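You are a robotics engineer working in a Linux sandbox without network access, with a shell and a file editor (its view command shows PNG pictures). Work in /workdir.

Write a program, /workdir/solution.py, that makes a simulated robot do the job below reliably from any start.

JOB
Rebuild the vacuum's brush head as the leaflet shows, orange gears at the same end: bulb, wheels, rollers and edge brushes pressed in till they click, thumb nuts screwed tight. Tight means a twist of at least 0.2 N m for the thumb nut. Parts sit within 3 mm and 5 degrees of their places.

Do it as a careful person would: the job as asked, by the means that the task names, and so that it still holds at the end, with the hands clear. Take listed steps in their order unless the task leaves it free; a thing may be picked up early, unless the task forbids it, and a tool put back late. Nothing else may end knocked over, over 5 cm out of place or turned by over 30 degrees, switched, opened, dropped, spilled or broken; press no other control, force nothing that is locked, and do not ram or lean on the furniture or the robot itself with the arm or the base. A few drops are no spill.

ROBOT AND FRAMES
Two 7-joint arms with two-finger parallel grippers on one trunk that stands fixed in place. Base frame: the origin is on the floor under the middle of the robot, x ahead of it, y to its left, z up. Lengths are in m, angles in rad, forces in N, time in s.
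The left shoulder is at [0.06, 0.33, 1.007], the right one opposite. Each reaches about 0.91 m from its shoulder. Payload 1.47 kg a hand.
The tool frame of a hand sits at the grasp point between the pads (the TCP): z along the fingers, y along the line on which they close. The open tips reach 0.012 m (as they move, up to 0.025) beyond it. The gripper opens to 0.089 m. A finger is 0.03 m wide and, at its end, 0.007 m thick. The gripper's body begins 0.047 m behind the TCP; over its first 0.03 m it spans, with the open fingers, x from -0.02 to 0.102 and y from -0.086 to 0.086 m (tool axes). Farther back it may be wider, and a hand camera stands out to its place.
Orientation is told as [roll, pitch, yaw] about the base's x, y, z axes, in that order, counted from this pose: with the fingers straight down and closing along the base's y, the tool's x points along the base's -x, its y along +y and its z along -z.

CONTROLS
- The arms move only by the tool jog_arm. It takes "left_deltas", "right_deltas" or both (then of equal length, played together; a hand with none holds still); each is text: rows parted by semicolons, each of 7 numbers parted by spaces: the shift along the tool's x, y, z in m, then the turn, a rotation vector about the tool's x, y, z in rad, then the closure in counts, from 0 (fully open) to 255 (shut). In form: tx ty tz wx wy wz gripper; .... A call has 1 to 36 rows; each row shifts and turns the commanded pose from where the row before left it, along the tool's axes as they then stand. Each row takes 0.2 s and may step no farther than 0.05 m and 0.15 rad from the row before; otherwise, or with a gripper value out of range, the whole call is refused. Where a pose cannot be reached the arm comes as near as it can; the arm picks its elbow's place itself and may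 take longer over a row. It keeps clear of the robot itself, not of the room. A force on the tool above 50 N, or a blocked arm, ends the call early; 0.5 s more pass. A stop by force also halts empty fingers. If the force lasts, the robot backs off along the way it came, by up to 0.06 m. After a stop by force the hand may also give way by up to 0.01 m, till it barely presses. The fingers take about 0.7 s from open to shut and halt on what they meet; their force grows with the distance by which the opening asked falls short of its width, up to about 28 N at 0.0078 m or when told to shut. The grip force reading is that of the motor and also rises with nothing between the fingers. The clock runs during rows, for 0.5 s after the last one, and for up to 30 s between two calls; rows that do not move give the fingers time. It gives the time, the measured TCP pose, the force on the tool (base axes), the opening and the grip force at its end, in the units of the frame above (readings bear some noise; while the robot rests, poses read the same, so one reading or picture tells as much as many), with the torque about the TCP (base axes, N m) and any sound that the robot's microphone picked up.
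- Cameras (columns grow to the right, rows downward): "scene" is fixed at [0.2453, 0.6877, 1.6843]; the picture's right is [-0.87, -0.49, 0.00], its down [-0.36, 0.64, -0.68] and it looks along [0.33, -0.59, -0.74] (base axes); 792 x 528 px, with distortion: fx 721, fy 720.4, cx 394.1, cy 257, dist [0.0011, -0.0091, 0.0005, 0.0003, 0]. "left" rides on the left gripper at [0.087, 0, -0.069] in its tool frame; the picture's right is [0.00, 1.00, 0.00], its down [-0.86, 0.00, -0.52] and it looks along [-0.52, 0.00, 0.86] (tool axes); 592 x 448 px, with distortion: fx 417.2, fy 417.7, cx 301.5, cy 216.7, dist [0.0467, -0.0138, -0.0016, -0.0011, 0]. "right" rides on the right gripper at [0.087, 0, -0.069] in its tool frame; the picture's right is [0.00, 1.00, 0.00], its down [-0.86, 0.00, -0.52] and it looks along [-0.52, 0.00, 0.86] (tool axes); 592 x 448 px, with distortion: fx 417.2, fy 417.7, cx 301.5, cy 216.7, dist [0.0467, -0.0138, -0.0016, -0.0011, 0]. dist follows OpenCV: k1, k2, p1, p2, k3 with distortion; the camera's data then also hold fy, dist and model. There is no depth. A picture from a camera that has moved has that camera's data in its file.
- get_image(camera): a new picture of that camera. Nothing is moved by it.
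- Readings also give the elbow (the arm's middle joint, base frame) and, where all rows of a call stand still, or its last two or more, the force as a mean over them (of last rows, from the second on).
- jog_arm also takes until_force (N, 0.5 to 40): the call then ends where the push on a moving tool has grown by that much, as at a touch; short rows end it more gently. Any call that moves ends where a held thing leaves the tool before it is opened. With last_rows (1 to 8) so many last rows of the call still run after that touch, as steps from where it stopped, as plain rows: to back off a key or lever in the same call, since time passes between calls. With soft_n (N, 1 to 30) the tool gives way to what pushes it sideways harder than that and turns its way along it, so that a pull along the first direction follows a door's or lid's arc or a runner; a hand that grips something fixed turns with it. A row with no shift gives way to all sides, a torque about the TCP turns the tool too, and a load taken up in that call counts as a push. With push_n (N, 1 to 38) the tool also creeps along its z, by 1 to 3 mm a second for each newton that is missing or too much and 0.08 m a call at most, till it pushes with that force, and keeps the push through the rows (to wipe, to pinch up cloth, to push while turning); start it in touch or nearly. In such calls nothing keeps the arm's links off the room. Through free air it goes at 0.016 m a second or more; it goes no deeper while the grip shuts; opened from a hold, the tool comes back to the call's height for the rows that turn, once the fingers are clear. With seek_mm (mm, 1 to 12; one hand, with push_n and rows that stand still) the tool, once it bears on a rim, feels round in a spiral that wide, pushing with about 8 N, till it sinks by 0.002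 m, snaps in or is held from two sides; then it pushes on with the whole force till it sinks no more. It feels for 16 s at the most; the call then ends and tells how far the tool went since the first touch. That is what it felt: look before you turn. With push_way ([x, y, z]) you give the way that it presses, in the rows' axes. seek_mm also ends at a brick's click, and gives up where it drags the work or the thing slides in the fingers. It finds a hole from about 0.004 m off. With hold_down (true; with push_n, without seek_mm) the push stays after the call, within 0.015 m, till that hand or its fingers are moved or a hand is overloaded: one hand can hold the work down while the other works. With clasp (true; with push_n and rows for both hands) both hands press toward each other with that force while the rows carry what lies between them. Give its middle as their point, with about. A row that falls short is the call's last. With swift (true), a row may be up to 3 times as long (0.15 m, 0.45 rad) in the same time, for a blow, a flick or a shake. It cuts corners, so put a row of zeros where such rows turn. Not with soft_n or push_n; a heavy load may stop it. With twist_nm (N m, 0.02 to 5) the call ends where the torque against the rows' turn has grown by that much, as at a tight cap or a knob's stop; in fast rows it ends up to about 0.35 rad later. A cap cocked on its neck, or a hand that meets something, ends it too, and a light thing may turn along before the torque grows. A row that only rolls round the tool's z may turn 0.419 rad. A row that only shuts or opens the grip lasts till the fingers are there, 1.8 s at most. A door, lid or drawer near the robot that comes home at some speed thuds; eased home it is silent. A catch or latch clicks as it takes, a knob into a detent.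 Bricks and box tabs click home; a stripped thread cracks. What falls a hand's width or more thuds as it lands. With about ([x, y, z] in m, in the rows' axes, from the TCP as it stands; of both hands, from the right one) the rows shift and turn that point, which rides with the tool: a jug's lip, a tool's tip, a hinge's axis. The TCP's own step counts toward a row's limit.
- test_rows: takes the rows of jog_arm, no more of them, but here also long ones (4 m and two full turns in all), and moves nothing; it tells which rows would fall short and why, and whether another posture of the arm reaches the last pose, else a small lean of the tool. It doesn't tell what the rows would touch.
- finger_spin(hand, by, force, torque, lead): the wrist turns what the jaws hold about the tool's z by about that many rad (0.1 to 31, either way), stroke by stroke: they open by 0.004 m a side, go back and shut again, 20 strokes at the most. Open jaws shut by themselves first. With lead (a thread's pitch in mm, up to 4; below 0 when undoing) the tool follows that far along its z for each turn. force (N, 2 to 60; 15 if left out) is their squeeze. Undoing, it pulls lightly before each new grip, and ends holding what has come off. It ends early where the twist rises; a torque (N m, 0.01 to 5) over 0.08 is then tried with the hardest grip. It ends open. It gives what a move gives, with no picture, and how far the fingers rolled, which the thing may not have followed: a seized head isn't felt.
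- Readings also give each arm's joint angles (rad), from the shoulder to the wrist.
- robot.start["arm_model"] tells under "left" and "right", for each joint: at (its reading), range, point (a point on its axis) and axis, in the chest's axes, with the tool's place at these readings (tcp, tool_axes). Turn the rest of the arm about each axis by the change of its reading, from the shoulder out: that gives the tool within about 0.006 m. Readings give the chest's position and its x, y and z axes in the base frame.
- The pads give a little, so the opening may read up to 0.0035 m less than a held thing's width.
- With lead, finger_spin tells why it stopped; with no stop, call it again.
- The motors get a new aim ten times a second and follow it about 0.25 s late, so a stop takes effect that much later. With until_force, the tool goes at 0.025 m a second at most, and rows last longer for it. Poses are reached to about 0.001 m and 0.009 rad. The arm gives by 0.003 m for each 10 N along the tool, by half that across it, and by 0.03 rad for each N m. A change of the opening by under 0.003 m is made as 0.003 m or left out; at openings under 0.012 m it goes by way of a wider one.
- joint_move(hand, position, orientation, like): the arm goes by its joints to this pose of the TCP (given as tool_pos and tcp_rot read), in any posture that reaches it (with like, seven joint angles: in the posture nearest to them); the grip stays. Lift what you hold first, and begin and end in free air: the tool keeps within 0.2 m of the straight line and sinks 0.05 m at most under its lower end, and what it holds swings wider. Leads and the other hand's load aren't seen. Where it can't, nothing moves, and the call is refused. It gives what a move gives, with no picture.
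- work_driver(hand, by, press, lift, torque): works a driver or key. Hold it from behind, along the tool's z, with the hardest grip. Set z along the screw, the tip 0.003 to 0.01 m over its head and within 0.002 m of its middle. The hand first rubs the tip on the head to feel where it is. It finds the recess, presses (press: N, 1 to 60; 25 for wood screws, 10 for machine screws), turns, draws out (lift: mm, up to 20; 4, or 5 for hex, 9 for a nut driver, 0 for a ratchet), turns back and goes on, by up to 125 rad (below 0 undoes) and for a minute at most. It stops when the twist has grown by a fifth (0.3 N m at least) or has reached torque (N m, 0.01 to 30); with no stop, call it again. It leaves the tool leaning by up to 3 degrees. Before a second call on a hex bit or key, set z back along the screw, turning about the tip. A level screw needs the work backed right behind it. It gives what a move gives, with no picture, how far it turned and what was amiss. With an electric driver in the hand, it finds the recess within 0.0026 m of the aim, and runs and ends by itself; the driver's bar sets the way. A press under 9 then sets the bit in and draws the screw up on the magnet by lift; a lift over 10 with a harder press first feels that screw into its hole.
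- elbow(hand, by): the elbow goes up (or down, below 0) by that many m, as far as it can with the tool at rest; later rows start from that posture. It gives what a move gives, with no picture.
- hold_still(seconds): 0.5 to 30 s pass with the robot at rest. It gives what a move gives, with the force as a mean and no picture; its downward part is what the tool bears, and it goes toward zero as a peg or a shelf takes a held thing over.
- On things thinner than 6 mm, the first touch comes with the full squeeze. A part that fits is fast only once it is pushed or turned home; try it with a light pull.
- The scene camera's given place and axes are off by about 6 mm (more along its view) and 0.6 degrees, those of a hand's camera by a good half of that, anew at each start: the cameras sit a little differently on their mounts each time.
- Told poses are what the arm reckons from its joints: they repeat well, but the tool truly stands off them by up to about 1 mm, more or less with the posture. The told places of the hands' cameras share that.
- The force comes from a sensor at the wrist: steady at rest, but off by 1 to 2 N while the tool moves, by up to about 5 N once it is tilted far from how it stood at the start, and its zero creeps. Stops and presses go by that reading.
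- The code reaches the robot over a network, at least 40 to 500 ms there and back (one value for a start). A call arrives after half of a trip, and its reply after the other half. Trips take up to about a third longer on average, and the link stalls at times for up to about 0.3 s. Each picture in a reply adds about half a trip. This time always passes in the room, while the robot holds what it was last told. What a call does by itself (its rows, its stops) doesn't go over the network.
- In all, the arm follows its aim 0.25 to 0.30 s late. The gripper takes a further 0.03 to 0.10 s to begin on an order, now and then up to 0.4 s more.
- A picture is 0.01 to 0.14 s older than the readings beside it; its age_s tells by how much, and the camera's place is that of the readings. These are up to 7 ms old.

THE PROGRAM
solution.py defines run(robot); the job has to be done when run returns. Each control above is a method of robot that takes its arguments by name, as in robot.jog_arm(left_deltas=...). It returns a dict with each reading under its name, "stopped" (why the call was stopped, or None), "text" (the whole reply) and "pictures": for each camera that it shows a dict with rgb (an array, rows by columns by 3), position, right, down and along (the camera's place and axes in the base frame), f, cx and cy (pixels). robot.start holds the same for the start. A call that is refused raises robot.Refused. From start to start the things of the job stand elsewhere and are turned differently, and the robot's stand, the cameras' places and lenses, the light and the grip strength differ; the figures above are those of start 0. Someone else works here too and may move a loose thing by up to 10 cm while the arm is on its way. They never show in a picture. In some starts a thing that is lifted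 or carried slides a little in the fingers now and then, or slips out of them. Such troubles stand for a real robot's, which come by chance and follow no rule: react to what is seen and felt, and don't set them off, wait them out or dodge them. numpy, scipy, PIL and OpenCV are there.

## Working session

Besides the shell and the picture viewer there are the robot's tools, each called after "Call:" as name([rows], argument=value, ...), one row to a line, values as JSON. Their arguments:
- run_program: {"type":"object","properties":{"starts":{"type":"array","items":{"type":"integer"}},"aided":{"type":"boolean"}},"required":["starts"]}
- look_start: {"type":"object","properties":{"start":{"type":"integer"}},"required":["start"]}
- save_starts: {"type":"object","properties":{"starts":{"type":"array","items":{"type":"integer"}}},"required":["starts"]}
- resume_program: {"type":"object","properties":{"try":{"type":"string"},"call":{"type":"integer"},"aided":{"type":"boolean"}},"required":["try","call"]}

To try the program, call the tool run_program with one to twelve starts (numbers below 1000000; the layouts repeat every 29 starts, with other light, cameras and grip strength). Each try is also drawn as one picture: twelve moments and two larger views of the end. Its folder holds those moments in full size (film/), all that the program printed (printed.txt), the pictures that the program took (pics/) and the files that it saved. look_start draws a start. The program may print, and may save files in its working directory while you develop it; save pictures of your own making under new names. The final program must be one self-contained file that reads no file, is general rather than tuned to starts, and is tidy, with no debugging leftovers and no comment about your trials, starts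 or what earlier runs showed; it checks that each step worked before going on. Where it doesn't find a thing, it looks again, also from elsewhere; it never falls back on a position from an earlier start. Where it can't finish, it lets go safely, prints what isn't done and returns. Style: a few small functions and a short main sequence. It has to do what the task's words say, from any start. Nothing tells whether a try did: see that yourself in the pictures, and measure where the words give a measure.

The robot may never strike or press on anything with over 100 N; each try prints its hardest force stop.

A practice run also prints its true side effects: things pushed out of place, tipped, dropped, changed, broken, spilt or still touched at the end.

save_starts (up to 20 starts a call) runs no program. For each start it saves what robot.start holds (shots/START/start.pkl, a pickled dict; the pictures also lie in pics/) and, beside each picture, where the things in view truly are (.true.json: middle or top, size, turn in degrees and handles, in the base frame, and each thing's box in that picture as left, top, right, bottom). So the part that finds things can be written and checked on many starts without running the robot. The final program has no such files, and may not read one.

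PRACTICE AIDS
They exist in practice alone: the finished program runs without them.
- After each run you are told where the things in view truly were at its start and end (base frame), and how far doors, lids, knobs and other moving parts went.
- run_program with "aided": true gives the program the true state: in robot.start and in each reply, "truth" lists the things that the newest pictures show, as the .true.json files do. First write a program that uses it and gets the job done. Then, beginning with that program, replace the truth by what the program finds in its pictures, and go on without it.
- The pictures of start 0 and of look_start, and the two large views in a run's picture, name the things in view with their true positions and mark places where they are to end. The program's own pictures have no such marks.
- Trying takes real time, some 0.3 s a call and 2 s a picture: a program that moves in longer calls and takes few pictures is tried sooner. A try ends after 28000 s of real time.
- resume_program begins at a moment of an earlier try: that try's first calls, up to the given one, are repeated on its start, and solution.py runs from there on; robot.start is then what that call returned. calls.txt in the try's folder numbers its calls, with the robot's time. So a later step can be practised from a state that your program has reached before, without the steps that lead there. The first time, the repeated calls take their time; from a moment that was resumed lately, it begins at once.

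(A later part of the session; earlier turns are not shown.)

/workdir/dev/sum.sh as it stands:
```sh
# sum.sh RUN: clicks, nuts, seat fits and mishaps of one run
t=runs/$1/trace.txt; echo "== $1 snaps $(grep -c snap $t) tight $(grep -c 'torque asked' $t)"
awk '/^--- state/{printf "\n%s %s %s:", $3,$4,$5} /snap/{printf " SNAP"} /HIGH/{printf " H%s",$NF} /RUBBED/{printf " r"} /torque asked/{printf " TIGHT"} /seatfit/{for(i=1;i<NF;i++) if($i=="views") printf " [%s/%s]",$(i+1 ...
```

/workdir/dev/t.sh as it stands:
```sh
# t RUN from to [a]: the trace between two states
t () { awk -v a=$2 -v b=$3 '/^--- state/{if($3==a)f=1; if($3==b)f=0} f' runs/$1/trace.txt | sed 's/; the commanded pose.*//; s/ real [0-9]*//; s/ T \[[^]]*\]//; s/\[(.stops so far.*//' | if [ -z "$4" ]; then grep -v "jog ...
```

Call:
run_program(starts=[406,414,418,419,421,423,425,426])

```text
start 406: the program ran to its end; ended at 1603 s after 541 calls; force stops 0; side effects: none; picture: runs/028_start406/film.png
truly, at the start (base frame, m): brush head shell middle [0.698, -0.045, 0.78], turned -89.0 degrees; brush roll middle [0.7, 0.337, 0.778], turned 2.0 degrees; brush motor middle [0.833, 0.208, 0.772], turned -88.0 degrees; idler gear middle [0.638, 0.273, 0.773], turned -88.0 degrees; circuit board middle [0.716, 0.18, 0.773], turned -88.0 degrees; headlamp lens middle [0.767, 0.207, 0.774], turned -88.0 degrees; sole plate middle [0.748, -0.38, 0.771], turned -90.0 degrees; squeegee strip middle [0.618, -0.38, 0.764], turned -90.0 degrees; bearing block middle [0.649, 0.213, 0.774], turned -88.0 degrees; bearing block middle [0.651, 0.158, 0.774], turned -88.0 degrees; headlamp bulb middle [0.702, 0.27, 0.77], turned -88.0 degrees; rear wheel middle [0.579, 0.246, 0.779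], turned -88.0 degrees; front roller middle [0.61, -0.275, 0.766], turned -90.0 degrees; edge brush middle [0.544, -0.304, 0.76], turned 98.0 degrees; thumb nut middle [0.574, -0.354, 0.76], turned -24.0 degrees; rear wheel middle [0.581, 0.171, 0.779], turned -88.0 degrees
truly, at the end (base frame, m): brush head shell middle [0.61, -0.054, 0.78], turned -90.0 degrees; brush roll middle [0.577, -0.054, 0.789], turned -90.0 degrees; sole plate middle [0.61, -0.054, 0.803], turned -90.0 degrees; thumb nut middle [0.683, -0.104, 0.805], turned 85.0 degrees; rear wheel middle [0.677, -0.169, 0.793], turned 90.0 degrees; edge brush middle [0.577, -0.18, 0.808], turned 90.0 degrees; brush head sole tray middle [0.69, -0.379, 0.759], turned -90.0 degrees; brush head drive tray middle [0.705, 0.249, 0.767], turned -88.0 degrees
The brush head is rebuilt.

start 414: the program ran to its end; ended at 1467 s after 540 calls; force stops 0; side effects: none; picture: runs/028_start414/film.png
truly, at the start (base frame, m): brush head shell middle [0.676, -0.025, 0.78], turned 167.0 degrees; brush roll middle [0.681, 0.363, 0.778], turned 4.0 degrees; brush motor middle [0.819, 0.239, 0.772], turned -86.0 degrees; idler gear middle [0.621, 0.296, 0.773], turned -86.0 degrees; circuit board middle [0.702, 0.207, 0.773], turned -86.0 degrees; headlamp lens middle [0.752, 0.235, 0.774], turned -86.0 degrees; sole plate middle [0.748, -0.38, 0.771], turned -90.0 degrees; squeegee strip middle [0.618, -0.38, 0.764], turned -90.0 degrees; bearing block middle [0.635, 0.237, 0.774], turned -86.0 degrees; bearing block middle [0.639, 0.182, 0.774], turned -86.0 degrees; headlamp bulb middle [0.686, 0.296, 0.77], turned -86.0 degrees; rear wheel middle [0.563, 0.267, 0.779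], turned -86.0 degrees; front roller middle [0.61, -0.275, 0.766], turned -90.0 degrees; edge brush middle [0.56, -0.285, 0.763], turned 0.0 degrees; thumb nut middle [0.551, -0.34, 0.76], turned -17.0 degrees; rear wheel middle [0.569, 0.192, 0.779], turned -86.0 degrees
truly, at the end (base frame, m): brush head shell middle [0.613, -0.046, 0.78], turned -90.0 degrees; brush roll middle [0.581, -0.046, 0.789], turned -90.0 degrees; idler gear middle [0.612, -0.148, 0.778], turned 90.0 degrees; headlamp lens middle [0.524, -0.046, 0.774], turned 90.0 degrees; sole plate middle [0.613, -0.047, 0.803], turned -90.0 degrees; squeegee strip middle [0.616, -0.047, 0.809], turned 90.0 degrees; rear wheel middle [0.679, 0.069, 0.793], turned -90.0 degrees; front roller middle [0.537, 0.028, 0.808], turned -89.0 degrees; edge brush middle [0.58, -0.173, 0.808], turned 90.0 degrees; thumb nut middle [0.686, -0.096, 0.805], turned 116.0 degrees; rear wheel middle [0.681, -0.161, 0.793], turned 91.0 degrees; front roller middle [0.538, -0.122, 0.808], turned -89.0 degrees; edge brush middle [0.579, 0.079, 0.808], turned -90.0 degrees; thumb nut middle [0.686, 0.004, 0.805], turned 81.0 degrees; brush head sole tray middle [0.691, -0.383, 0.759], turned -89.0 degrees; brush head drive tray middle [0.688, 0.276, 0.767], turned -85.0 degrees
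The brush head is rebuilt.

start 418: the program ran to its end; ended at 1595 s after 570 calls; force stops 0; side effects: none; picture: runs/028_start418/film.png
truly, at the start (base frame, m): brush head shell middle [0.731, 0.099, 0.78], turned 1.0 degrees; brush roll middle [0.753, 0.497, 0.778], turned -2.0 degrees; brush motor middle [0.877, 0.359, 0.772], turned -92.0 degrees; idler gear middle [0.686, 0.437, 0.773], turned -92.0 degrees; circuit board middle [0.757, 0.339, 0.773], turned -92.0 degrees; headlamp lens middle [0.81, 0.363, 0.774], turned -92.0 degrees; sole plate middle [0.8, -0.241, 0.771], turned -94.0 degrees; squeegee strip middle [0.67, -0.233, 0.764], turned -94.0 degrees; bearing block middle [0.694, 0.377, 0.774], turned -92.0 degrees; bearing block middle [0.692, 0.322, 0.774], turned -92.0 degrees; headlamp bulb middle [0.75, 0.43, 0.77], turned -92.0 degrees; rear wheel middle [0.625, 0.414, 0.779], turned -92.0 degrees; front roller middle [0.67, -0.127, 0.766], turned -94.0 degrees; edge brush middle [0.619, -0.134, 0.763], turned -4.0 degrees; thumb nut middle [0.601, -0.21, 0.76], turned -147.0 degrees; rear wheel middle [0.623, 0.339, 0.779], turned -92.0 degrees
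truly, at the end (base frame, m): brush head shell middle [0.66, 0.102, 0.78], turned -90.0 degrees; brush roll middle [0.628, 0.103, 0.789], turned -90.0 degrees; idler gear middle [0.659, 0.001, 0.778], turned 90.0 degrees; sole plate middle [0.661, 0.102, 0.803], turned -90.0 degrees; squeegee strip middle [0.664, 0.101, 0.809], turned 90.0 degrees; rear wheel middle [0.727, 0.217, 0.793], turned -89.0 degrees; front roller middle [0.586, 0.177, 0.808], turned -90.0 degrees; edge brush middle [0.628, 0.228, 0.808], turned -89.0 degrees; thumb nut middle [0.733, 0.152, 0.805], turned 81.0 degrees; rear wheel middle [0.727, -0.013, 0.793], turned 91.0 degrees; front roller middle [0.586, 0.027, 0.808], turned -90.0 degrees; edge brush middle [0.628, -0.024, 0.808], turned 90.0 degrees; thumb nut middle [0.733, 0.052, 0.805], turned 41.0 degrees; brush head sole tray middle [0.739, -0.236, 0.759], turned -94.0 degrees; brush head drive tray middle [0.75, 0.41, 0.767], turned -92.0 degrees
The brush head is rebuilt.

start 419: the program ran to its end; ended at 1478 s after 541 calls; force stops 0; side effects: none; picture: runs/028_start419/film.png
truly, at the start (base frame, m): brush head shell middle [0.714, 0.101, 0.78], turned -82.0 degrees; brush roll middle [0.724, 0.515, 0.778], turned 10.0 degrees; brush motor middle [0.874, 0.405, 0.772], turned -80.0 degrees; idler gear middle [0.671, 0.442, 0.773], turned -80.0 degrees; circuit board middle [0.761, 0.361, 0.773], turned -80.0 degrees; headlamp lens middle [0.808, 0.395, 0.774], turned -80.0 degrees; sole plate middle [0.798, -0.23, 0.771], turned -90.0 degrees; squeegee strip middle [0.668, -0.23, 0.764], turned -90.0 degrees; bearing block middle [0.691, 0.385, 0.774], turned -80.0 degrees; bearing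 block middle [0.701, 0.33, 0.774], turned -80.0 degrees; headlamp bulb middle [0.736, 0.448, 0.77], turned -80.0 degrees; rear wheel middle [0.617, 0.407, 0.779], turned -80.0 degrees; front roller middle [0.66, -0.125, 0.766], turned -90.0 degrees; edge brush middle [0.61, -0.135, 0.763], turned 0.0 degrees; thumb nut middle [0.615, -0.2, 0.76], turned -90.0 degrees; rear wheel middle [0.63, 0.333, 0.779], turned -80.0 degrees
truly, at the end (base frame, m): brush head shell middle [0.626, -0.073, 0.78], turned -91.0 degrees; brush roll middle [0.594, -0.072, 0.789], turned -91.0 degrees; idler gear middle [0.624, -0.175, 0.778], turned 89.0 degrees; sole plate middle [0.627, -0.074, 0.803], turned -91.0 degrees; squeegee strip middle [0.63, -0.074, 0.809], turned 89.0 degrees; rear wheel middle [0.695, 0.041, 0.793], turned -90.0 degrees; front roller middle [0.553, 0.003, 0.808], turned -91.0 degrees; edge brush middle [0.596, 0.053, 0.808], turned -91.0 degrees; thumb nut middle [0.7, -0.024, 0.805], turned 141.0 degrees; rear wheel middle [0.692, -0.189, 0.793], turned 89.0 degrees; front roller middle [0.55, -0.147, 0.808], turned -91.0 degrees; edge brush middle [0.591, -0.199, 0.808], turned 89.0 degrees; thumb nut middle [0.699, -0.124, 0.805], turned 42.0 degrees; brush head sole tray middle [0.676, -0.386, 0.759], turned -90.0 degrees; brush head leaflet middle [1.065, 0.007, 0.883], turned -98.0 degrees
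Stopped: no hand can get hold of the shell.
Not done: put the trays back.

start 421: the program ran to its end; ended at 4025 s after 1278 calls; force stops 0; side effects: bh lens on the floor; picture: runs/028_start421/film.png
truly, at the start (base frame, m): brush head shell middle [0.616, 0.002, 0.78], turned -82.0 degrees; brush roll middle [0.694, 0.403, 0.778], turned -2.0 degrees; brush motor middle [0.818, 0.265, 0.772], turned -92.0 degrees; idler gear middle [0.627, 0.343, 0.773], turned -92.0 degrees; circuit board middle [0.698, 0.245, 0.773], turned -92.0 degrees; headlamp lens middle [0.751, 0.268, 0.774], turned -92.0 degrees; sole plate middle [0.748, -0.33, 0.771], turned -90.0 degrees; squeegee strip middle [0.618, -0.33, 0.764], turned -90.0 degrees; bearing block middle [0.635, 0.283, 0.774], turned -92.0 degrees; bearing block middle [0.633, 0.228, 0.774], turned -92.0 degrees; headlamp bulb middle [0.692, 0.336, 0.77], turned -92.0 degrees; rear wheel middle [0.567, 0.32, 0.779], turned -92.0 degrees; front roller middle [0.61, -0.225, 0.766], turned -90.0 degrees; edge brush middle [0.56, -0.235, 0.763], turned 0.0 degrees; thumb nut middle [0.545, -0.305, 0.76], turned -156.0 degrees; rear wheel middle [0.564, 0.245, 0.779], turned -92.0 degrees
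truly, at the end (base frame, m): brush head shell middle [0.582, 0.001, 0.78], turned -89.0 degrees; brush roll middle [0.643, 0.432, 0.778], turned -10.0 degrees; brush motor middle [0.609, -0.06, 0.776], turned -90.0 degrees; idler gear middle [0.581, -0.1, 0.778], turned 91.0 degrees; circuit board middle [0.612, 0.051, 0.773], turned -89.0 degrees; headlamp lens middle [0.097, 0.339, 0.001], turned -74.0 degrees; sole plate middle [0.734, -0.418, 0.771], turned -90.0 degrees; squeegee strip middle [0.604, -0.42, 0.764], turned -90.0 degrees; bearing block middle [0.548, 0.119, 0.774], turned 90.0 degrees; bearing block middle [0.55, -0.119, 0.774], turned -89.0 degrees; headlamp bulb middle [0.513, 0.0, 0.77], turned -130.0 degrees; rear wheel middle [0.505, 0.368, 0.779], turned -100.0 degrees; front roller middle [0.595, -0.315, 0.766], turned -90.0 degrees; edge brush middle [0.545, -0.325, 0.763], turned 0.0 degrees; thumb nut middle [0.53, -0.395, 0.76], turned -155.0 degrees; rear wheel middle [0.492, 0.294, 0.779], turned -100.0 degrees
Mishap: the lens slipped out of the fingers.
Mishap: the lens is not where it was.
Mishap: no hand can grip the lens where it lies.
Mishap: the fingers did not get hold of the lens.
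Mishap: the fingers did not get hold of the lens.
Mishap: no hand can grip the lens where it lies.
DEV GUARD

start 423: the program ran to its end; ended at 1940 s after 621 calls; force stops 0; side effects: none; picture: runs/028_start423/film.png
truly, at the start (base frame, m): brush head shell middle [0.674, -0.016, 0.78], turned 159.0 degrees; brush roll middle [0.706, 0.394, 0.778], turned -7.0 degrees; brush motor middle [0.817, 0.246, 0.772], turned -97.0 degrees; idler gear middle [0.634, 0.34, 0.773], turned -97.0 degrees; circuit board middle [0.697, 0.237, 0.773], turned -97.0 degrees; headlamp lens middle [0.751, 0.255, 0.774], turned -97.0 degrees; sole plate middle [0.748, -0.33, 0.771], turned -90.0 degrees; squeegee strip middle [0.618, -0.33, 0.764], turned -90.0 degrees; bearing block middle [0.636, 0.279, 0.774], turned -97.0 degrees; bearing block middle [0.63, 0.225, 0.774], turned -97.0 degrees; headlamp bulb middle [0.698, 0.327, 0.77], turned -97.0 degrees; rear wheel middle [0.572, 0.323, 0.779], turned -97.0 degrees; front roller middle [0.61, -0.225, 0.766], turned -90.0 degrees; edge brush middle [0.56, -0.235, 0.763], turned 0.0 degrees; thumb nut middle [0.565, -0.3, 0.76], turned -90.0 degrees; rear wheel middle [0.562, 0.248, 0.779], turned -97.0 degrees
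truly, at the end (base frame, m): brush head shell middle [0.611, -0.004, 0.78], turned -90.0 degrees; brush roll middle [0.579, -0.005, 0.789], turned -90.0 degrees; sole plate middle [0.612, -0.004, 0.803], turned -90.0 degrees; rear wheel middle [0.679, 0.111, 0.793], turned -90.0 degrees; front roller middle [0.537, 0.071, 0.808], turned -91.0 degrees; edge brush middle [0.579, 0.122, 0.808], turned 90.0 degrees; brush head sole tray middle [0.687, -0.329, 0.759], turned -91.0 degrees; brush head drive tray middle [0.695, 0.31, 0.767], turned -97.0 degrees
The brush head is rebuilt.

start 425: the program ran to its end; ended at 1505 s after 537 calls; force stops 0; side effects: none; picture: runs/028_start425/film.png
truly, at the start (base frame, m): brush head shell middle [0.695, 0.012, 0.78], turned -88.0 degrees; brush roll middle [0.733, 0.412, 0.778], turned 3.0 degrees; brush motor middle [0.868, 0.285, 0.772], turned -87.0 degrees; idler gear middle [0.672, 0.346, 0.773], turned -87.0 degrees; circuit board middle [0.751, 0.255, 0.773], turned -87.0 degrees; headlamp lens middle [0.802, 0.283, 0.774], turned -87.0 degrees; sole plate middle [0.798, -0.33, 0.771], turned -90.0 degrees; squeegee strip middle [0.668, -0.33, 0.764], turned -90.0 degrees; bearing block middle [0.684, 0.286, 0.774], turned -87.0 degrees; bearing block middle [0.687, 0.232, 0.774], turned -87.0 degrees; headlamp bulb middle [0.736, 0.344, 0.77], turned -87.0 degrees; rear wheel middle [0.613, 0.318, 0.779], turned -87.0 degrees; front roller middle [0.66, -0.225, 0.766], turned -90.0 degrees; edge brush middle [0.61, -0.235, 0.763], turned 0.0 degrees; thumb nut middle [0.615, -0.3, 0.76], turned -90.0 degrees; rear wheel middle [0.617, 0.243, 0.779], turned -87.0 degrees
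truly, at the end (base frame, m): brush head shell middle [0.662, 0.006, 0.78], turned -90.0 degrees; sole plate middle [0.663, 0.006, 0.803], turned -90.0 degrees; brush head sole tray middle [0.739, -0.331, 0.759], turned -90.0 degrees; brush head drive tray middle [0.737, 0.325, 0.767], turned -87.0 degrees
The brush head is rebuilt.

start 426: the program ran to its end; ended at 1591 s after 555 calls; force stops 0; side effects: none; picture: runs/028_start426/film.png
truly, at the start (base frame, m): brush head shell middle [0.669, -0.069, 0.78], turned -165.0 degrees; brush roll middle [0.709, 0.326, 0.778], turned -10.0 degrees; brush motor middle [0.813, 0.173, 0.772], turned -100.0 degrees; idler gear middle [0.635, 0.276, 0.773], turned -100.0 degrees; circuit board middle [0.692, 0.169, 0.773], turned -100.0 degrees; headlamp lens middle [0.748, 0.185, 0.774], turned -100.0 degrees; sole plate middle [0.748, -0.38, 0.771], turned -90.0 degrees; squeegee strip middle [0.618, -0.38, 0.764], turned -90.0 degrees; bearing block middle [0.634, 0.215, 0.774], turned -100.0 degrees; bearing block middle [0.625, 0.161, 0.774], turned -100.0 degrees; headlamp bulb middle [0.698, 0.26, 0.77], turned -100.0 degrees; rear wheel middle [0.572, 0.261, 0.779], turned -100.0 degrees; front roller middle [0.61, -0.275, 0.766], turned -90.0 degrees; edge brush middle [0.56, -0.285, 0.763], turned 0.0 degrees; thumb nut middle [0.565, -0.35, 0.76], turned -90.0 degrees; rear wheel middle [0.559, 0.187, 0.779], turned -100.0 degrees
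truly, at the end (base frame, m): brush head shell middle [0.612, -0.067, 0.78], turned -90.0 degrees; sole plate middle [0.612, -0.067, 0.803], turned -90.0 degrees; brush head sole tray middle [0.69, -0.379, 0.759], turned -91.0 degrees; brush head drive tray middle [0.696, 0.24, 0.767], turned -99.0 degrees
The brush head is rebuilt.
```

```bash
cd /workdir; source dev/t.sh; grep "^--- state" runs/028_start419/trace.txt | tail -2; tail -30 runs/028_start419/trace.txt | cut -c1-200; grep "survey" runs/028_start419/trace.txt; for s in 406 414 418 419 423 425 426; do bash dev/sum.sh 028_start$s | head -1; done
```

```text
--- state 490 edge brush
--- state 519 trays
  #519 t1424 jog_a R  [596.8, 52.5, 114.5] [0.1, 0.2, 88.5] F [-0.4, 0.0, -0.6] T [-0.03, -0.06, -0.02] w0.0 f19   
--- state 519 trays
  #520 t1429 jog_a R  [598.8, -419.4, 229.8] [-0.1, -0.1, 180.0] F [-0.5, 0.2, -0.5] T [-0.07, -0.07, -0.03] w0.0 f19   
  #521 t1433 jog_a L  [633.3, -27.6, 183.1] [-0.1, 0.0, 88.4] F [-0.4, -0.4, -0.5] T [0.07, -0.07, 0.0] w60.0 f0   
  #522 pic left  real 4302
    match shell span 0.012 -> 0.67 [627.7, -72.1, 0.1, 0.1, -0.0, -90.5]
  #523 t1438 jog_a L  [631.6, -27.2, 107.6] [0.0, -0.1, 89.6] F [-0.1, -0.3, -0.6] T [0.05, -0.02, 0.02] w18.0 f0   
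  #524 t1440 jog_a L {'until_force': 5} [631.0, -27.3, 74.1] [0.0, -0.1, 89.6] F [0.0, -0.6, 0.3] T [0.08, -0.08, 0.01] w18.0 f0  row 1 (left hand): FORCE; the commanded pose now lies on the row's lin
  #525 t1441 jog_a L  [631.3, -27.7, 104.2] [0.0, 0.0, 89.6] F [-0.1, -0.2, -0.5] T [0.04, -0.03, 0.01] w18.0 f0   
  #526 t1443 jog_a L  [630.9, -27.9, 184.0] [0.0, 0.0, 89.6] F [-0.4, -0.6, -0.2] T [0.1, -0.06, 0.01] w18.0 f0   
  #527 t1444 jog_a L  [631.0, -27.9, 184.2] [0.0, 0.0, 89.6] F [-0.2, -0.3, -0.6] T [0.05, -0.04, 0.01] w59.6 f0   
  #528 pic left  real 4333
    match shell span 0.012 -> 0.67 [627.8, -72.5, 0.3, 0.1, -0.0, -90.6]
  #529 t1449 jog_a L  [632.0, -71.2, 185.1] [0.2, 0.1, 89.4] F [-0.1, -0.1, -0.4] T [0.04, -0.03, 0.01] w59.6 f0   
  #530 pic left  real 4349
    match shell span 0.012 -> 0.67 [627.6, -72.3, 0.5, 0.1, 0.0, -90.8]
  #531 t1455 jog_a L  [630.9, -73.2, 107.0] [-0.3, 0.0, 89.4] F [-0.3, -0.4, -0.5] T [0.07, -0.06, 0.02] w18.4 f0   
  #532 t1457 jog_a L {'until_force': 5} [630.2, -73.3, 74.4] [-0.2, 0.0, 89.4] F [-0.5, -0.5, 0.6] T [0.07, -0.07, 0.01] w18.4 f0  row 1 (left hand): FORCE; the commanded pose now lies on the row's li
  #533 t1458 jog_a L  [629.3, -73.3, 103.6] [-0.3, 0.0, 89.4] F [-0.1, 0.0, -0.5] T [0.0, -0.02, 0.01] w18.4 f0   
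  #534 t1459 jog_a L  [629.6, -73.5, 183.5] [-0.3, 0.1, 89.4] F [-0.8, -0.7, -0.5] T [0.09, -0.11, 0.01] w18.4 f0   
  #535 t1461 jog_a L  [629.4, -73.3, 183.4] [-0.3, 0.0, 89.4] F [-0.4, -0.4, -0.4] T [0.06, -0.07, 0.01] w59.6 f0   
  #536 pic left  real 4385
    match shell span 0.012 -> 0.68 [627.5, -72.6, 0.7, 0.1, 0.0, -90.8]
Stopped: no hand can get hold of the shell.
  #537 t1465 jog_a L  [629.7, -73.0, 194.5] [-0.3, 0.0, 89.4] F [-0.5, -0.3, -0.4] T [0.06, -0.09, 0.01] w59.6 f0   
  #538 t1473 jog_a R {'until_force': 4} [598.4, -419.7, 49.6] [-0.1, -0.1, 179.8] F [-1.2, 0.1, -0.5] T [-0.06, -0.18, -0.02] w0.0 f19   
  #539 t1475 jog_a R {'until_force': 4} [598.9, -419.9, 36.5] [-0.1, -0.1, 179.8] F [-0.9, 0.1, 0.1] T [-0.07, -0.11, -0.02] w0.0 f22  row 5 (right hand): FORCE; the commanded pose now lies on the row
  #540 t1476 jog_a R  [598.0, -420.4, 37.2] [0.0, -0.1, 179.8] F [-0.5, -0.5, 1.1] T [-0.12, -0.15, -0.02] w8.0 f0   
  #541 t1478 jog_a R  [597.4, -419.6, 194.7] [0.0, -0.1, 179.8] F [-0.6, -0.2, -0.4] T [-0.02, -0.09, -0.02] w8.0 f0   
Not done: put the trays back.
    survey (np.float64(0.5317122348956618), (np.float64(-0.4683438226543099), np.float64(0.6889508731486865)))
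== 028_start406 snaps 7 tight 2
== 028_start414 snaps 7 tight 2
== 028_start418 snaps 7 tight 2
== 028_start419 snaps 7 tight 2
== 028_start423 snaps 7 tight 2
== 028_start425 snaps 7 tight 2
== 028_start426 snaps 7 tight 2
```

```bash
cd /workdir; source dev/t.sh; grep "^--- state" runs/028_start421/trace.txt | tail -1; n=$(grep "^--- state" runs/028_start421/trace.txt | tail -1 | awk '{print $3}'); t 028_start421 $n 9999 a 190 | grep -v " pic \|held " | head -130
```

```text
--- state 197 lens
--- state 197 lens
    next_move === lens left (1, 3.2, 3, (0, 0, 0), 0) grasp [0.0, 0.0, 28.0, 0.0, 0.0, 0.0] open [0.019 0.008] 
  #198 t425 jog_a L  [691.4, 315.0, 128.2] [-0.3, 0.1, -90.1] F [0.1, 1.0, 1.0] w60.0 f0   
    match drive tray span 0.012 -> 0.48 [629.8, 363.7, -0.1, -0.0, 0.1, -90.4]
    confirm lens True 0.91 seat 327.6
    locate lens local [47.1, 62.0, 24.1, -0.0, -0.0, 0.1] 
  #200 t428 jog_a L  [691.8, 316.1, 88.0] [-0.2, 0.1, -90.4] F [-0.1, 0.4, 1.0] w18.8 f0   
  #201 t430 jog_a L {'until_force': 5} [691.4, 316.0, 51.9] [-0.2, 0.1, -90.3] F [0.0, 0.2, 0.8] w18.8 f0   
  #202 t431 jog_a L  [691.4, 316.0, 52.0] [-0.2, 0.1, -90.3] F [0.0, 0.3, 1.1] w2.9 f25   
  #203 t433 jog_a L  [691.6, 316.6, 76.8] [-0.2, 0.1, -90.3] F [0.1, 0.3, 0.7] w2.9 f25   
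Mishap: the lens slipped out of the fingers.
  #205 t440 jog_a L  [484.5, 62.9, 127.3] [-0.1, 0.0, 89.7] F [0.3, 0.7, 1.6] w8.0 f0 q3 0.64  [('heard', 'thud, thud')]
  #206 t442 jog_a L  [484.9, 63.1, 157.7] [-0.2, 0.0, 89.7] F [0.1, 0.5, 0.9] w8.0 f0 q3 0.65  
  #207 t442 jog_a L  [484.8, 63.1, 157.4] [-0.1, 0.0, 89.7] F [0.1, 0.5, 0.9] w8.0 f0 q3 0.65  
  #208 t446 jog_a L  [539.0, 41.3, 239.9] [0.0, 0.2, 148.9] F [0.1, 0.7, 0.9] w88.7 f0 q3 0.51  
  #210 t449 jog_a L  [491.2, 22.6, 240.5] [0.1, 0.1, 74.3] F [0.2, 0.5, 1.0] w88.7 f0 q3 0.69  
  #212 t453 jog_a L  [532.9, 92.3, 240.7] [0.1, 0.0, -136.5] F [0.2, 0.5, 0.8] w88.7 f0   
    rummage lens 3 views span 0.120 -> 0.03 [482.9, 51.1, 777.4, 4.8, -0.9, 90.4]
  #214 t465 jog_a L  [697.9, 316.0, 151.3] [-0.1, -0.1, 178.8] F [0.3, -0.1, 1.7] w88.7 f0   
  #216 t468 jog_a L  [692.8, 310.0, 147.9] [-0.1, 0.1, 104.1] F [0.2, 0.7, 0.9] w88.7 f0 q3 0.56  
  #218 t474 jog_a L  [692.1, 321.9, 147.8] [0.0, -0.1, -106.6] F [0.0, 0.6, 1.3] w88.7 f0   
    rummage lens 3 views span 0.012 -> 0.06 [681.0, 312.9, 786.9, 5.0, -56.2, -102.6]
  #220 t489 jog_a L  [490.1, 59.8, 149.3] [-0.4, -0.1, 147.7] F [0.3, 0.6, 1.2] w88.7 f0 q3 0.53  
  #222 t492 jog_a L  [483.9, 57.7, 148.6] [0.1, 0.1, 73.4] F [0.8, 0.2, 1.3] w88.7 f0 q3 0.73  
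  #224 t496 jog_a L  [488.9, 66.6, 148.6] [0.2, -0.1, -137.6] F [0.8, 0.4, 1.4] w88.7 f0 q3 0.41  
    rummage lens 3 views span 0.012 -> 0.17 [476.0, 85.0, 786.4, 0.1, -8.0, -90.1]
  #226 t510 jog_a L  [589.7, 66.2, 239.2] [-0.1, 0.1, 153.5] F [0.3, 0.6, 1.3] w88.7 f0 q3 0.50  
  #228 t513 jog_a L  [544.3, 43.9, 239.5] [-0.3, -0.2, 79.1] F [0.6, 0.9, 1.5] w88.7 f0 q3 0.75  
  #230 t518 jog_a L  [580.6, 115.9, 240.0] [-0.1, 0.0, -131.9] F [0.5, 0.8, 0.9] w88.7 f0   
    rummage lens 3 views span 0.120 -> 0.13 [520.6, 203.0, 816.1, -43.3, -94.8, -110.7]
  #232 t533 jog_a L  [421.5, 420.7, 229.8] [-0.3, 0.0, 179.9] F [0.4, 0.2, 1.1] w88.7 f0   
  #233 t536 jog_a R  [592.3, -98.6, 240.5] [0.0, -0.2, -156.7] F [0.1, 0.1, -0.3] w88.7 f0   
  #235 t539 jog_a R  [579.0, -149.4, 239.8] [-0.3, -0.1, 128.8] F [0.6, 0.0, -0.1] w88.7 f0   
  #237 t544 jog_a R  [546.5, -74.7, 239.2] [0.1, 0.0, -82.0] F [0.3, 0.1, -0.2] w88.7 f0 q3 0.48  
    rummage lens 3 views span 0.120 -> 0.11 [484.4, -236.8, 788.0, -20.5, -4.7, -87.4]
  #239 t556 jog_a R  [420.6, -420.5, 229.5] [-0.3, 0.1, -179.9] F [0.2, 0.1, 0.1] w88.7 f0   
  #240 t559 jog_a L  [594.9, 283.7, 240.8] [0.0, 0.1, 175.1] F [0.8, 1.0, 1.5] w88.7 f0   
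  #242 t563 jog_a L  [560.7, 245.0, 240.1] [0.1, 0.1, 100.6] F [0.7, 1.1, 1.2] w88.7 f0   
  #244 t567 jog_a L  [568.6, 325.2, 240.1] [0.0, -0.2, -110.6] F [0.7, 0.4, 1.3] w88.7 f0   
    rummage lens 3 views span 0.120 -> 0.31 [534.5, 208.9, 753.0, -2.1, 126.4, 127.1]
  #246 t580 jog_a L  [539.5, 207.5, 127.8] [0.0, 0.1, 165.4] F [0.4, 0.8, 1.7] w88.7 f0   
  #248 t583 jog_a L  [534.7, 203.4, 127.7] [0.0, -0.1, 91.2] F [0.8, 0.6, 1.4] w88.7 f0   
  #250 t588 jog_a L  [537.0, 214.2, 127.5] [-0.1, 0.0, -119.8] F [0.6, 0.6, 1.8] w88.7 f0   
    rummage lens 3 views span 0.012 -> 0.29 [534.7, 210.6, 755.2, -7.0, -125.1, -128.9]
  #252 t601 jog_a L  [761.4, 90.7, 242.6] [-0.3, 17.1, 161.1] F [-0.6, 0.5, 1.4] w88.7 f0   
  #254 t604 jog_a L  [739.1, 56.6, 238.2] [-11.3, 3.1, 86.4] F [0.3, 0.8, 2.1] w88.7 f0 q3 0.49  
  #256 t609 jog_a L  [765.4, 132.1, 239.5] [11.0, 3.2, -123.9] F [0.1, 0.4, 1.7] w88.7 f0   
    rummage lens 3 views span 0.120 -> 0.06 [690.1, 24.9, 791.8, -41.7, -3.7, -79.4]
  #258 t622 jog_a L  [420.4, 420.6, 229.6] [0.1, 0.2, 180.0] F [0.8, 0.9, 1.5] w88.7 f0   
  #259 t625 jog_a R  [762.1, -121.6, 242.5] [0.4, 16.8, -163.4] F [0.2, -0.7, 0.1] w88.7 f0   
  #261 t628 jog_a R  [763.8, -163.6, 238.2] [-11.2, 3.1, 121.9] F [0.0, -0.5, -0.1] w88.7 f0   
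  #263 t633 jog_a R  [740.9, -85.6, 237.6] [11.1, 3.0, -88.8] F [0.1, -0.7, 0.3] w88.7 f0 q3 0.53  
    rummage lens 3 views span 0.120 -> 0.14 [888.0, -217.5, 799.1, 14.6, -40.3, 87.2]
  #265 t647 jog_a R  [419.6, -420.7, 229.3] [-0.1, 0.0, -179.9] F [0.2, -0.1, 0.1] w88.7 f0   
  #266 t648 joint R  [419.8, -419.9, 229.4] [0.0, 0.0, -179.7] F [-0.1, 0.1, 0.2] w88.7 f0   
  #267 t652 jog_a L  [781.2, 286.7, 245.0] [0.0, 11.2, 176.4] F [0.2, 0.8, 1.3] w88.7 f0   
  #269 t656 jog_a L  [749.0, 247.5, 236.8] [-11.0, 3.2, 101.8] F [0.3, 0.4, 1.5] w88.7 f0   
  #271 t660 jog_a L  [753.4, 328.4, 238.9] [11.0, 3.1, -108.4] F [0.1, 1.1, 1.4] w88.7 f0   
    rummage lens 3 views span 0.120 -> 0.25 [750.3, 252.3, 757.0, 0.2, -123.1, 130.9]
  #273 t676 jog_a L  [420.6, 419.5, 230.3] [0.2, 0.1, 179.9] F [0.8, 0.7, 0.9] w88.7 f0   
  #274 t678 jog_a R  [595.4, -316.2, 240.1] [-0.1, 0.0, -178.6] F [0.1, -0.1, -0.1] w88.7 f0   
  #276 t681 jog_a R  [564.7, -357.7, 240.3] [0.0, -0.1, 106.8] F [0.3, 0.1, 0.1] w88.7 f0   
  #278 t685 jog_a R  [562.7, -276.3, 240.3] [0.1, -0.1, -103.9] F [0.2, -0.1, -0.2] w88.7 f0   
    rummage lens 3 views span 0.120 -> 0.08 [484.9, -359.2, 770.2, 14.2, 15.7, 89.6]
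  #280 t698 jog_a R  [419.3, -420.6, 230.4] [0.0, 0.2, 179.8] F [0.1, -0.2, 0.0] w88.7 f0   
  #281 t700 jog_a L  [594.1, 500.5, 239.1] [-0.1, -0.2, -162.4] F [0.4, 0.5, 1.2] w88.7 f0   
  #283 t704 jog_a L  [576.5, 452.5, 240.7] [-0.1, -0.2, 123.4] F [1.0, 0.4, 1.3] w88.7 f0   
  #285 t709 jog_a L  [551.6, 529.6, 239.3] [0.1, -0.2, -88.0] F [0.5, 0.1, 1.0] w88.7 f0   
    rummage lens 3 views span 0.120 -> 0.18 [540.9, 595.0, 778.9, 1.4, 10.4, 2.3]
  #287 t722 jog_a L  [418.8, 420.0, 228.8] [-0.2, 0.1, 179.8] F [0.3, 0.3, 1.0] w88.7 f0   
  #288 t725 jog_a R  [780.9, -316.4, 243.6] [-0.1, 11.3, -178.8] F [-0.1, 0.2, -0.4] w88.7 f0   
  #290 t728 jog_a R  [751.8, -357.8, 238.1] [-11.0, 3.1, 106.5] F [0.2, 0.0, 0.0] w88.7 f0   
  #292 t733 jog_a R  [749.7, -276.5, 238.4] [11.1, 2.9, -104.0] F [0.2, -0.3, -0.5] w88.7 f0   
    rummage lens 3 views span 0.120 -> 0.07 [844.3, -388.0, 785.1, 12.9, 7.5, -85.3]
  #294 t746 jog_a R  [419.1, -420.2, 230.3] [-0.1, 0.1, 179.9] F [0.5, 0.1, -0.2] w88.7 f0   
  #295 t749 jog_a L  [761.4, 484.0, 241.8] [0.2, 16.9, -167.4] F [-0.1, 0.0, 0.8] w88.7 f0   
  #297 t752 jog_a L  [760.4, 441.7, 237.2] [-11.1, 3.0, 117.6] F [0.1, 0.2, 0.8] w88.7 f0   
  #299 t757 jog_a L  [743.1, 521.3, 237.6] [10.8, 3.2, -92.8] F [-0.3, 0.4, 0.9] w88.7 f0   
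    rummage lens 3 views span 0.120 -> 0.04 [873.8, 560.9, 793.2, -129.8, 22.1, -66.4]
  #301 t770 jog_a L  [420.0, 420.1, 228.4] [0.1, 0.0, -180.0] F [0.9, 0.4, 0.8] w88.7 f0   
  #302 t771 joint L  [420.3, 420.3, 230.4] [0.2, 0.0, -179.9] F [0.5, 0.1, 0.7] w88.7 f0   
  #303 t773 jog_a R  [593.4, -534.3, 239.7] [0.3, -0.1, 159.3] F [0.8, 0.0, 0.2] w88.7 f0   
  #305 t776 jog_a R  [548.7, -560.5, 240.0] [0.1, 0.0, 84.6] F [0.4, 0.2, -0.5] w88.7 f0   
  #307 t781 jog_a R  [577.8, -484.6, 240.5] [0.0, 0.1, -126.3] F [0.3, 0.0, 0.0] w88.7 f0   
    rummage lens 3 views span 0.120 -> 0.08 [574.5, -543.6, 774.8, 8.7, 17.8, -177.5]
  #309 t794 jog_a R  [761.0, -513.1, 243.7] [0.0, 17.1, 165.3] F [0.2, 0.2, -0.1] w88.7 f0   
  #311 t797 jog_a R  [742.1, -550.2, 238.3] [-11.2, 3.2, 90.4] F [0.3, 0.0, -0.3] w88.7 f0   
  #313 t802 jog_a R  [761.9, -472.9, 238.2] [10.9, 3.0, -119.9] F [0.1, 0.3, -0.5] w88.7 f0   
    rummage lens 3 views span 0.120 -> 0.08 [724.7, -540.4, 773.4, 0.2, 9.5, -179.2]
    hunt lens on table [534.7, 210.6, 5.2, -7.0, -125.1, -128.9] 
  #315 t816 jog_a R  [419.9, -420.3, 229.8] [0.0, 0.1, -179.8] F [0.5, 0.0, -0.3] w88.7 f0   
  #316 t817 joint R  [420.8, -420.2, 230.2] [0.0, 0.1, -179.7] F [0.7, 0.1, -0.5] w88.7 f0   
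  #317 t821 jog_a L  [466.0, 321.3, 140.8] [0.3, -0.2, 89.6] F [0.2, 0.0, 0.7] w59.7 f0   
    match drive tray span 0.012 -> 0.61 [629.7, 363.8, -0.3, 0.0, -0.0, -90.2]
  #319 t823 jog_a L  [465.4, 321.6, 64.8] [0.1, 0.1, 89.6] F [0.5, -0.1, 0.9] w18.4 f0   
  #320 t825 jog_a L {'until_force': 5} [466.6, 321.2, 30.4] [0.0, 0.1, 89.6] F [0.3, 0.1, 0.8] w18.4 f0   
  #321 t827 jog_a L  [466.6, 321.1, 30.4] [0.0, 0.1, 89.9] F [0.1, 0.1, 1.0] w2.9 f25   
  #322 t829 jog_a L {'until_force': 20} [466.5, 356.4, 30.5] [0.1, 0.2, 89.7] F [0.0, -1.5, 0.9] w3.2 f25   
  #323 t830 jog_a L  [466.4, 356.5, 30.5] [-0.4, 0.0, 90.2] F [0.3, 0.1, 0.8] w18.1 f0   
  #324 t831 jog_a L  [466.7, 356.9, 61.1] [-0.4, -0.1, 90.2] F [-0.1, 0.3, 0.9] w18.1 f0   
  #325 t832 jog_a L  [466.4, 356.9, 141.1] [-0.5, 0.0, 90.2] F [0.3, -0.1, 0.5] w18.1 f0   
  #326 t833 jog_a L  [466.6, 357.0, 141.2] [-0.4, 0.0, 90.2] F [0.3, 0.0, 0.8] w59.3 f0   
    match drive tray span 0.012 -> 0.59 [630.0, 397.9, -0.2, -0.0, -0.0, -90.5]
  #328 t838 jog_a L  [419.8, 419.8, 230.2] [-0.1, 0.3, -179.8] F [0.3, -0.1, 0.5] w59.3 f0   
  #329 t841 jog_a R  [555.1, -234.3, 140.7] [0.0, 0.1, -179.7] F [0.4, 0.1, -0.4] w60.0 f0   
    match sole tray span 0.012 -> 0.61 [675.2, -383.6, -0.2, 0.0, -0.0, -89.4]
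  #331 t843 jog_a R  [556.1, -234.1, 66.1] [0.0, -0.1, -179.4] F [0.5, 0.0, -0.3] w18.1 f0   
  #332 t846 jog_a R {'until_force': 5} [556.2, -233.9, 30.2] [0.0, 0.0, -179.4] F [0.2, 0.1, -0.1] w18.1 f0   
  #333 t847 jog_a R  [556.2, -234.0, 30.2] [0.0, 0.0, -179.6] F [0.4, 0.3, 0.1] w2.9 f25   
  #334 t850 jog_a R {'until_force': 20} [556.9, -268.8, 30.3] [0.0, 0.0, -179.6] F [0.9, 0.2, -0.4] w3.2 f26   
  #335 t852 jog_a R  [556.9, -268.8, 30.1] [0.0, 0.0, 179.9] F [0.5, 0.2, -0.2] w18.1 f0   
  #336 t853 jog_a R  [557.1, -269.2, 60.7] [0.0, 0.1, 179.9] F [0.4, -0.1, -0.6] w18.1 f0   
  #337 t854 jog_a R  [556.6, -268.6, 140.0] [-0.1, 0.0, 179.9] F [0.6, -0.2, -0.5] w18.1 f0   
  #338 t855 jog_a R  [557.1, -268.9, 140.5] [-0.1, 0.1, 180.0] F [0.4, 0.0, -0.5] w60.0 f0   
    match sole tray span 0.012 -> 0.59 [676.5, -417.9, -0.3, 0.0, -0.1, -89.3]
  #340 t859 jog_a R  [420.9, -419.3, 229.9] [-0.1, 0.0, 179.9] F [0.5, -0.1, -0.4] w60.0 f0   
  #341 t861 jog_a L  [507.6, 200.1, 165.0] [-0.1, -0.1, -180.0] F [0.5, 0.4, 1.1] w59.3 f0   
    match shell span 0.012 -> 0.68 [575.0, 61.8, -0.0, 0.0, 0.0, -90.0]
  #343 t863 jog_a L  [507.2, 200.4, 89.4] [0.0, 0.0, -180.0] F [0.5, -0.3, 1.2] w18.1 f0   
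  #344 t865 jog_a L {'until_force': 5} [506.9, 200.5, 54.8] [0.0, -0.1, -179.9] F [0.2, -0.3, 0.9] w18.1 f0   
  #345 t866 jog_a L  [507.0, 200.5, 55.1] [0.0, 0.0, -179.9] F [0.3, -0.3, 1.0] w2.9 f25   
  #346 t870 jog_a L {'until_force': 20} [512.3, 136.5, 55.0] [0.0, 0.0, -179.7] F [0.4, 1.3, 1.7] w2.9 f26   
  #347 t871 jog_a L  [512.2, 136.3, 55.1] [0.0, 0.0, 179.8] F [0.7, -0.5, 1.0] w18.1 f0   
  #348 t872 jog_a L  [512.2, 136.3, 84.6] [0.0, 0.0, 179.8] F [0.1, -0.6, 1.1] w18.1 f0   
  #349 t873 jog_a L  [512.0, 136.8, 164.4] [0.0, 0.1, 179.8] F [-0.1, -0.3, 0.7] w18.1 f0   
  #350 t875 jog_a L  [512.5, 136.5, 164.6] [0.0, 0.1, 179.8] F [0.3, -0.2, 0.9] w60.0 f0   
    match shell span 0.012 -> 0.68 [581.3, -1.8, 0.3, 0.0, 0.1, -89.8]
  #352 t877 jog_a L  [575.8, 200.5, 239.3] [0.0, -0.3, 165.8] F [0.7, -0.5, 0.8] w88.7 f0   
  #354 t880 jog_a L  [535.6, 168.8, 238.7] [0.0, -0.1, 91.4] F [0.3, -0.6, 1.3] w88.7 f0 q3 0.43  
  #356 t885 jog_a L  [555.5, 246.8, 239.9] [-0.2, 0.1, -119.5] F [0.2, -0.6, 1.1] w88.7 f0   
```

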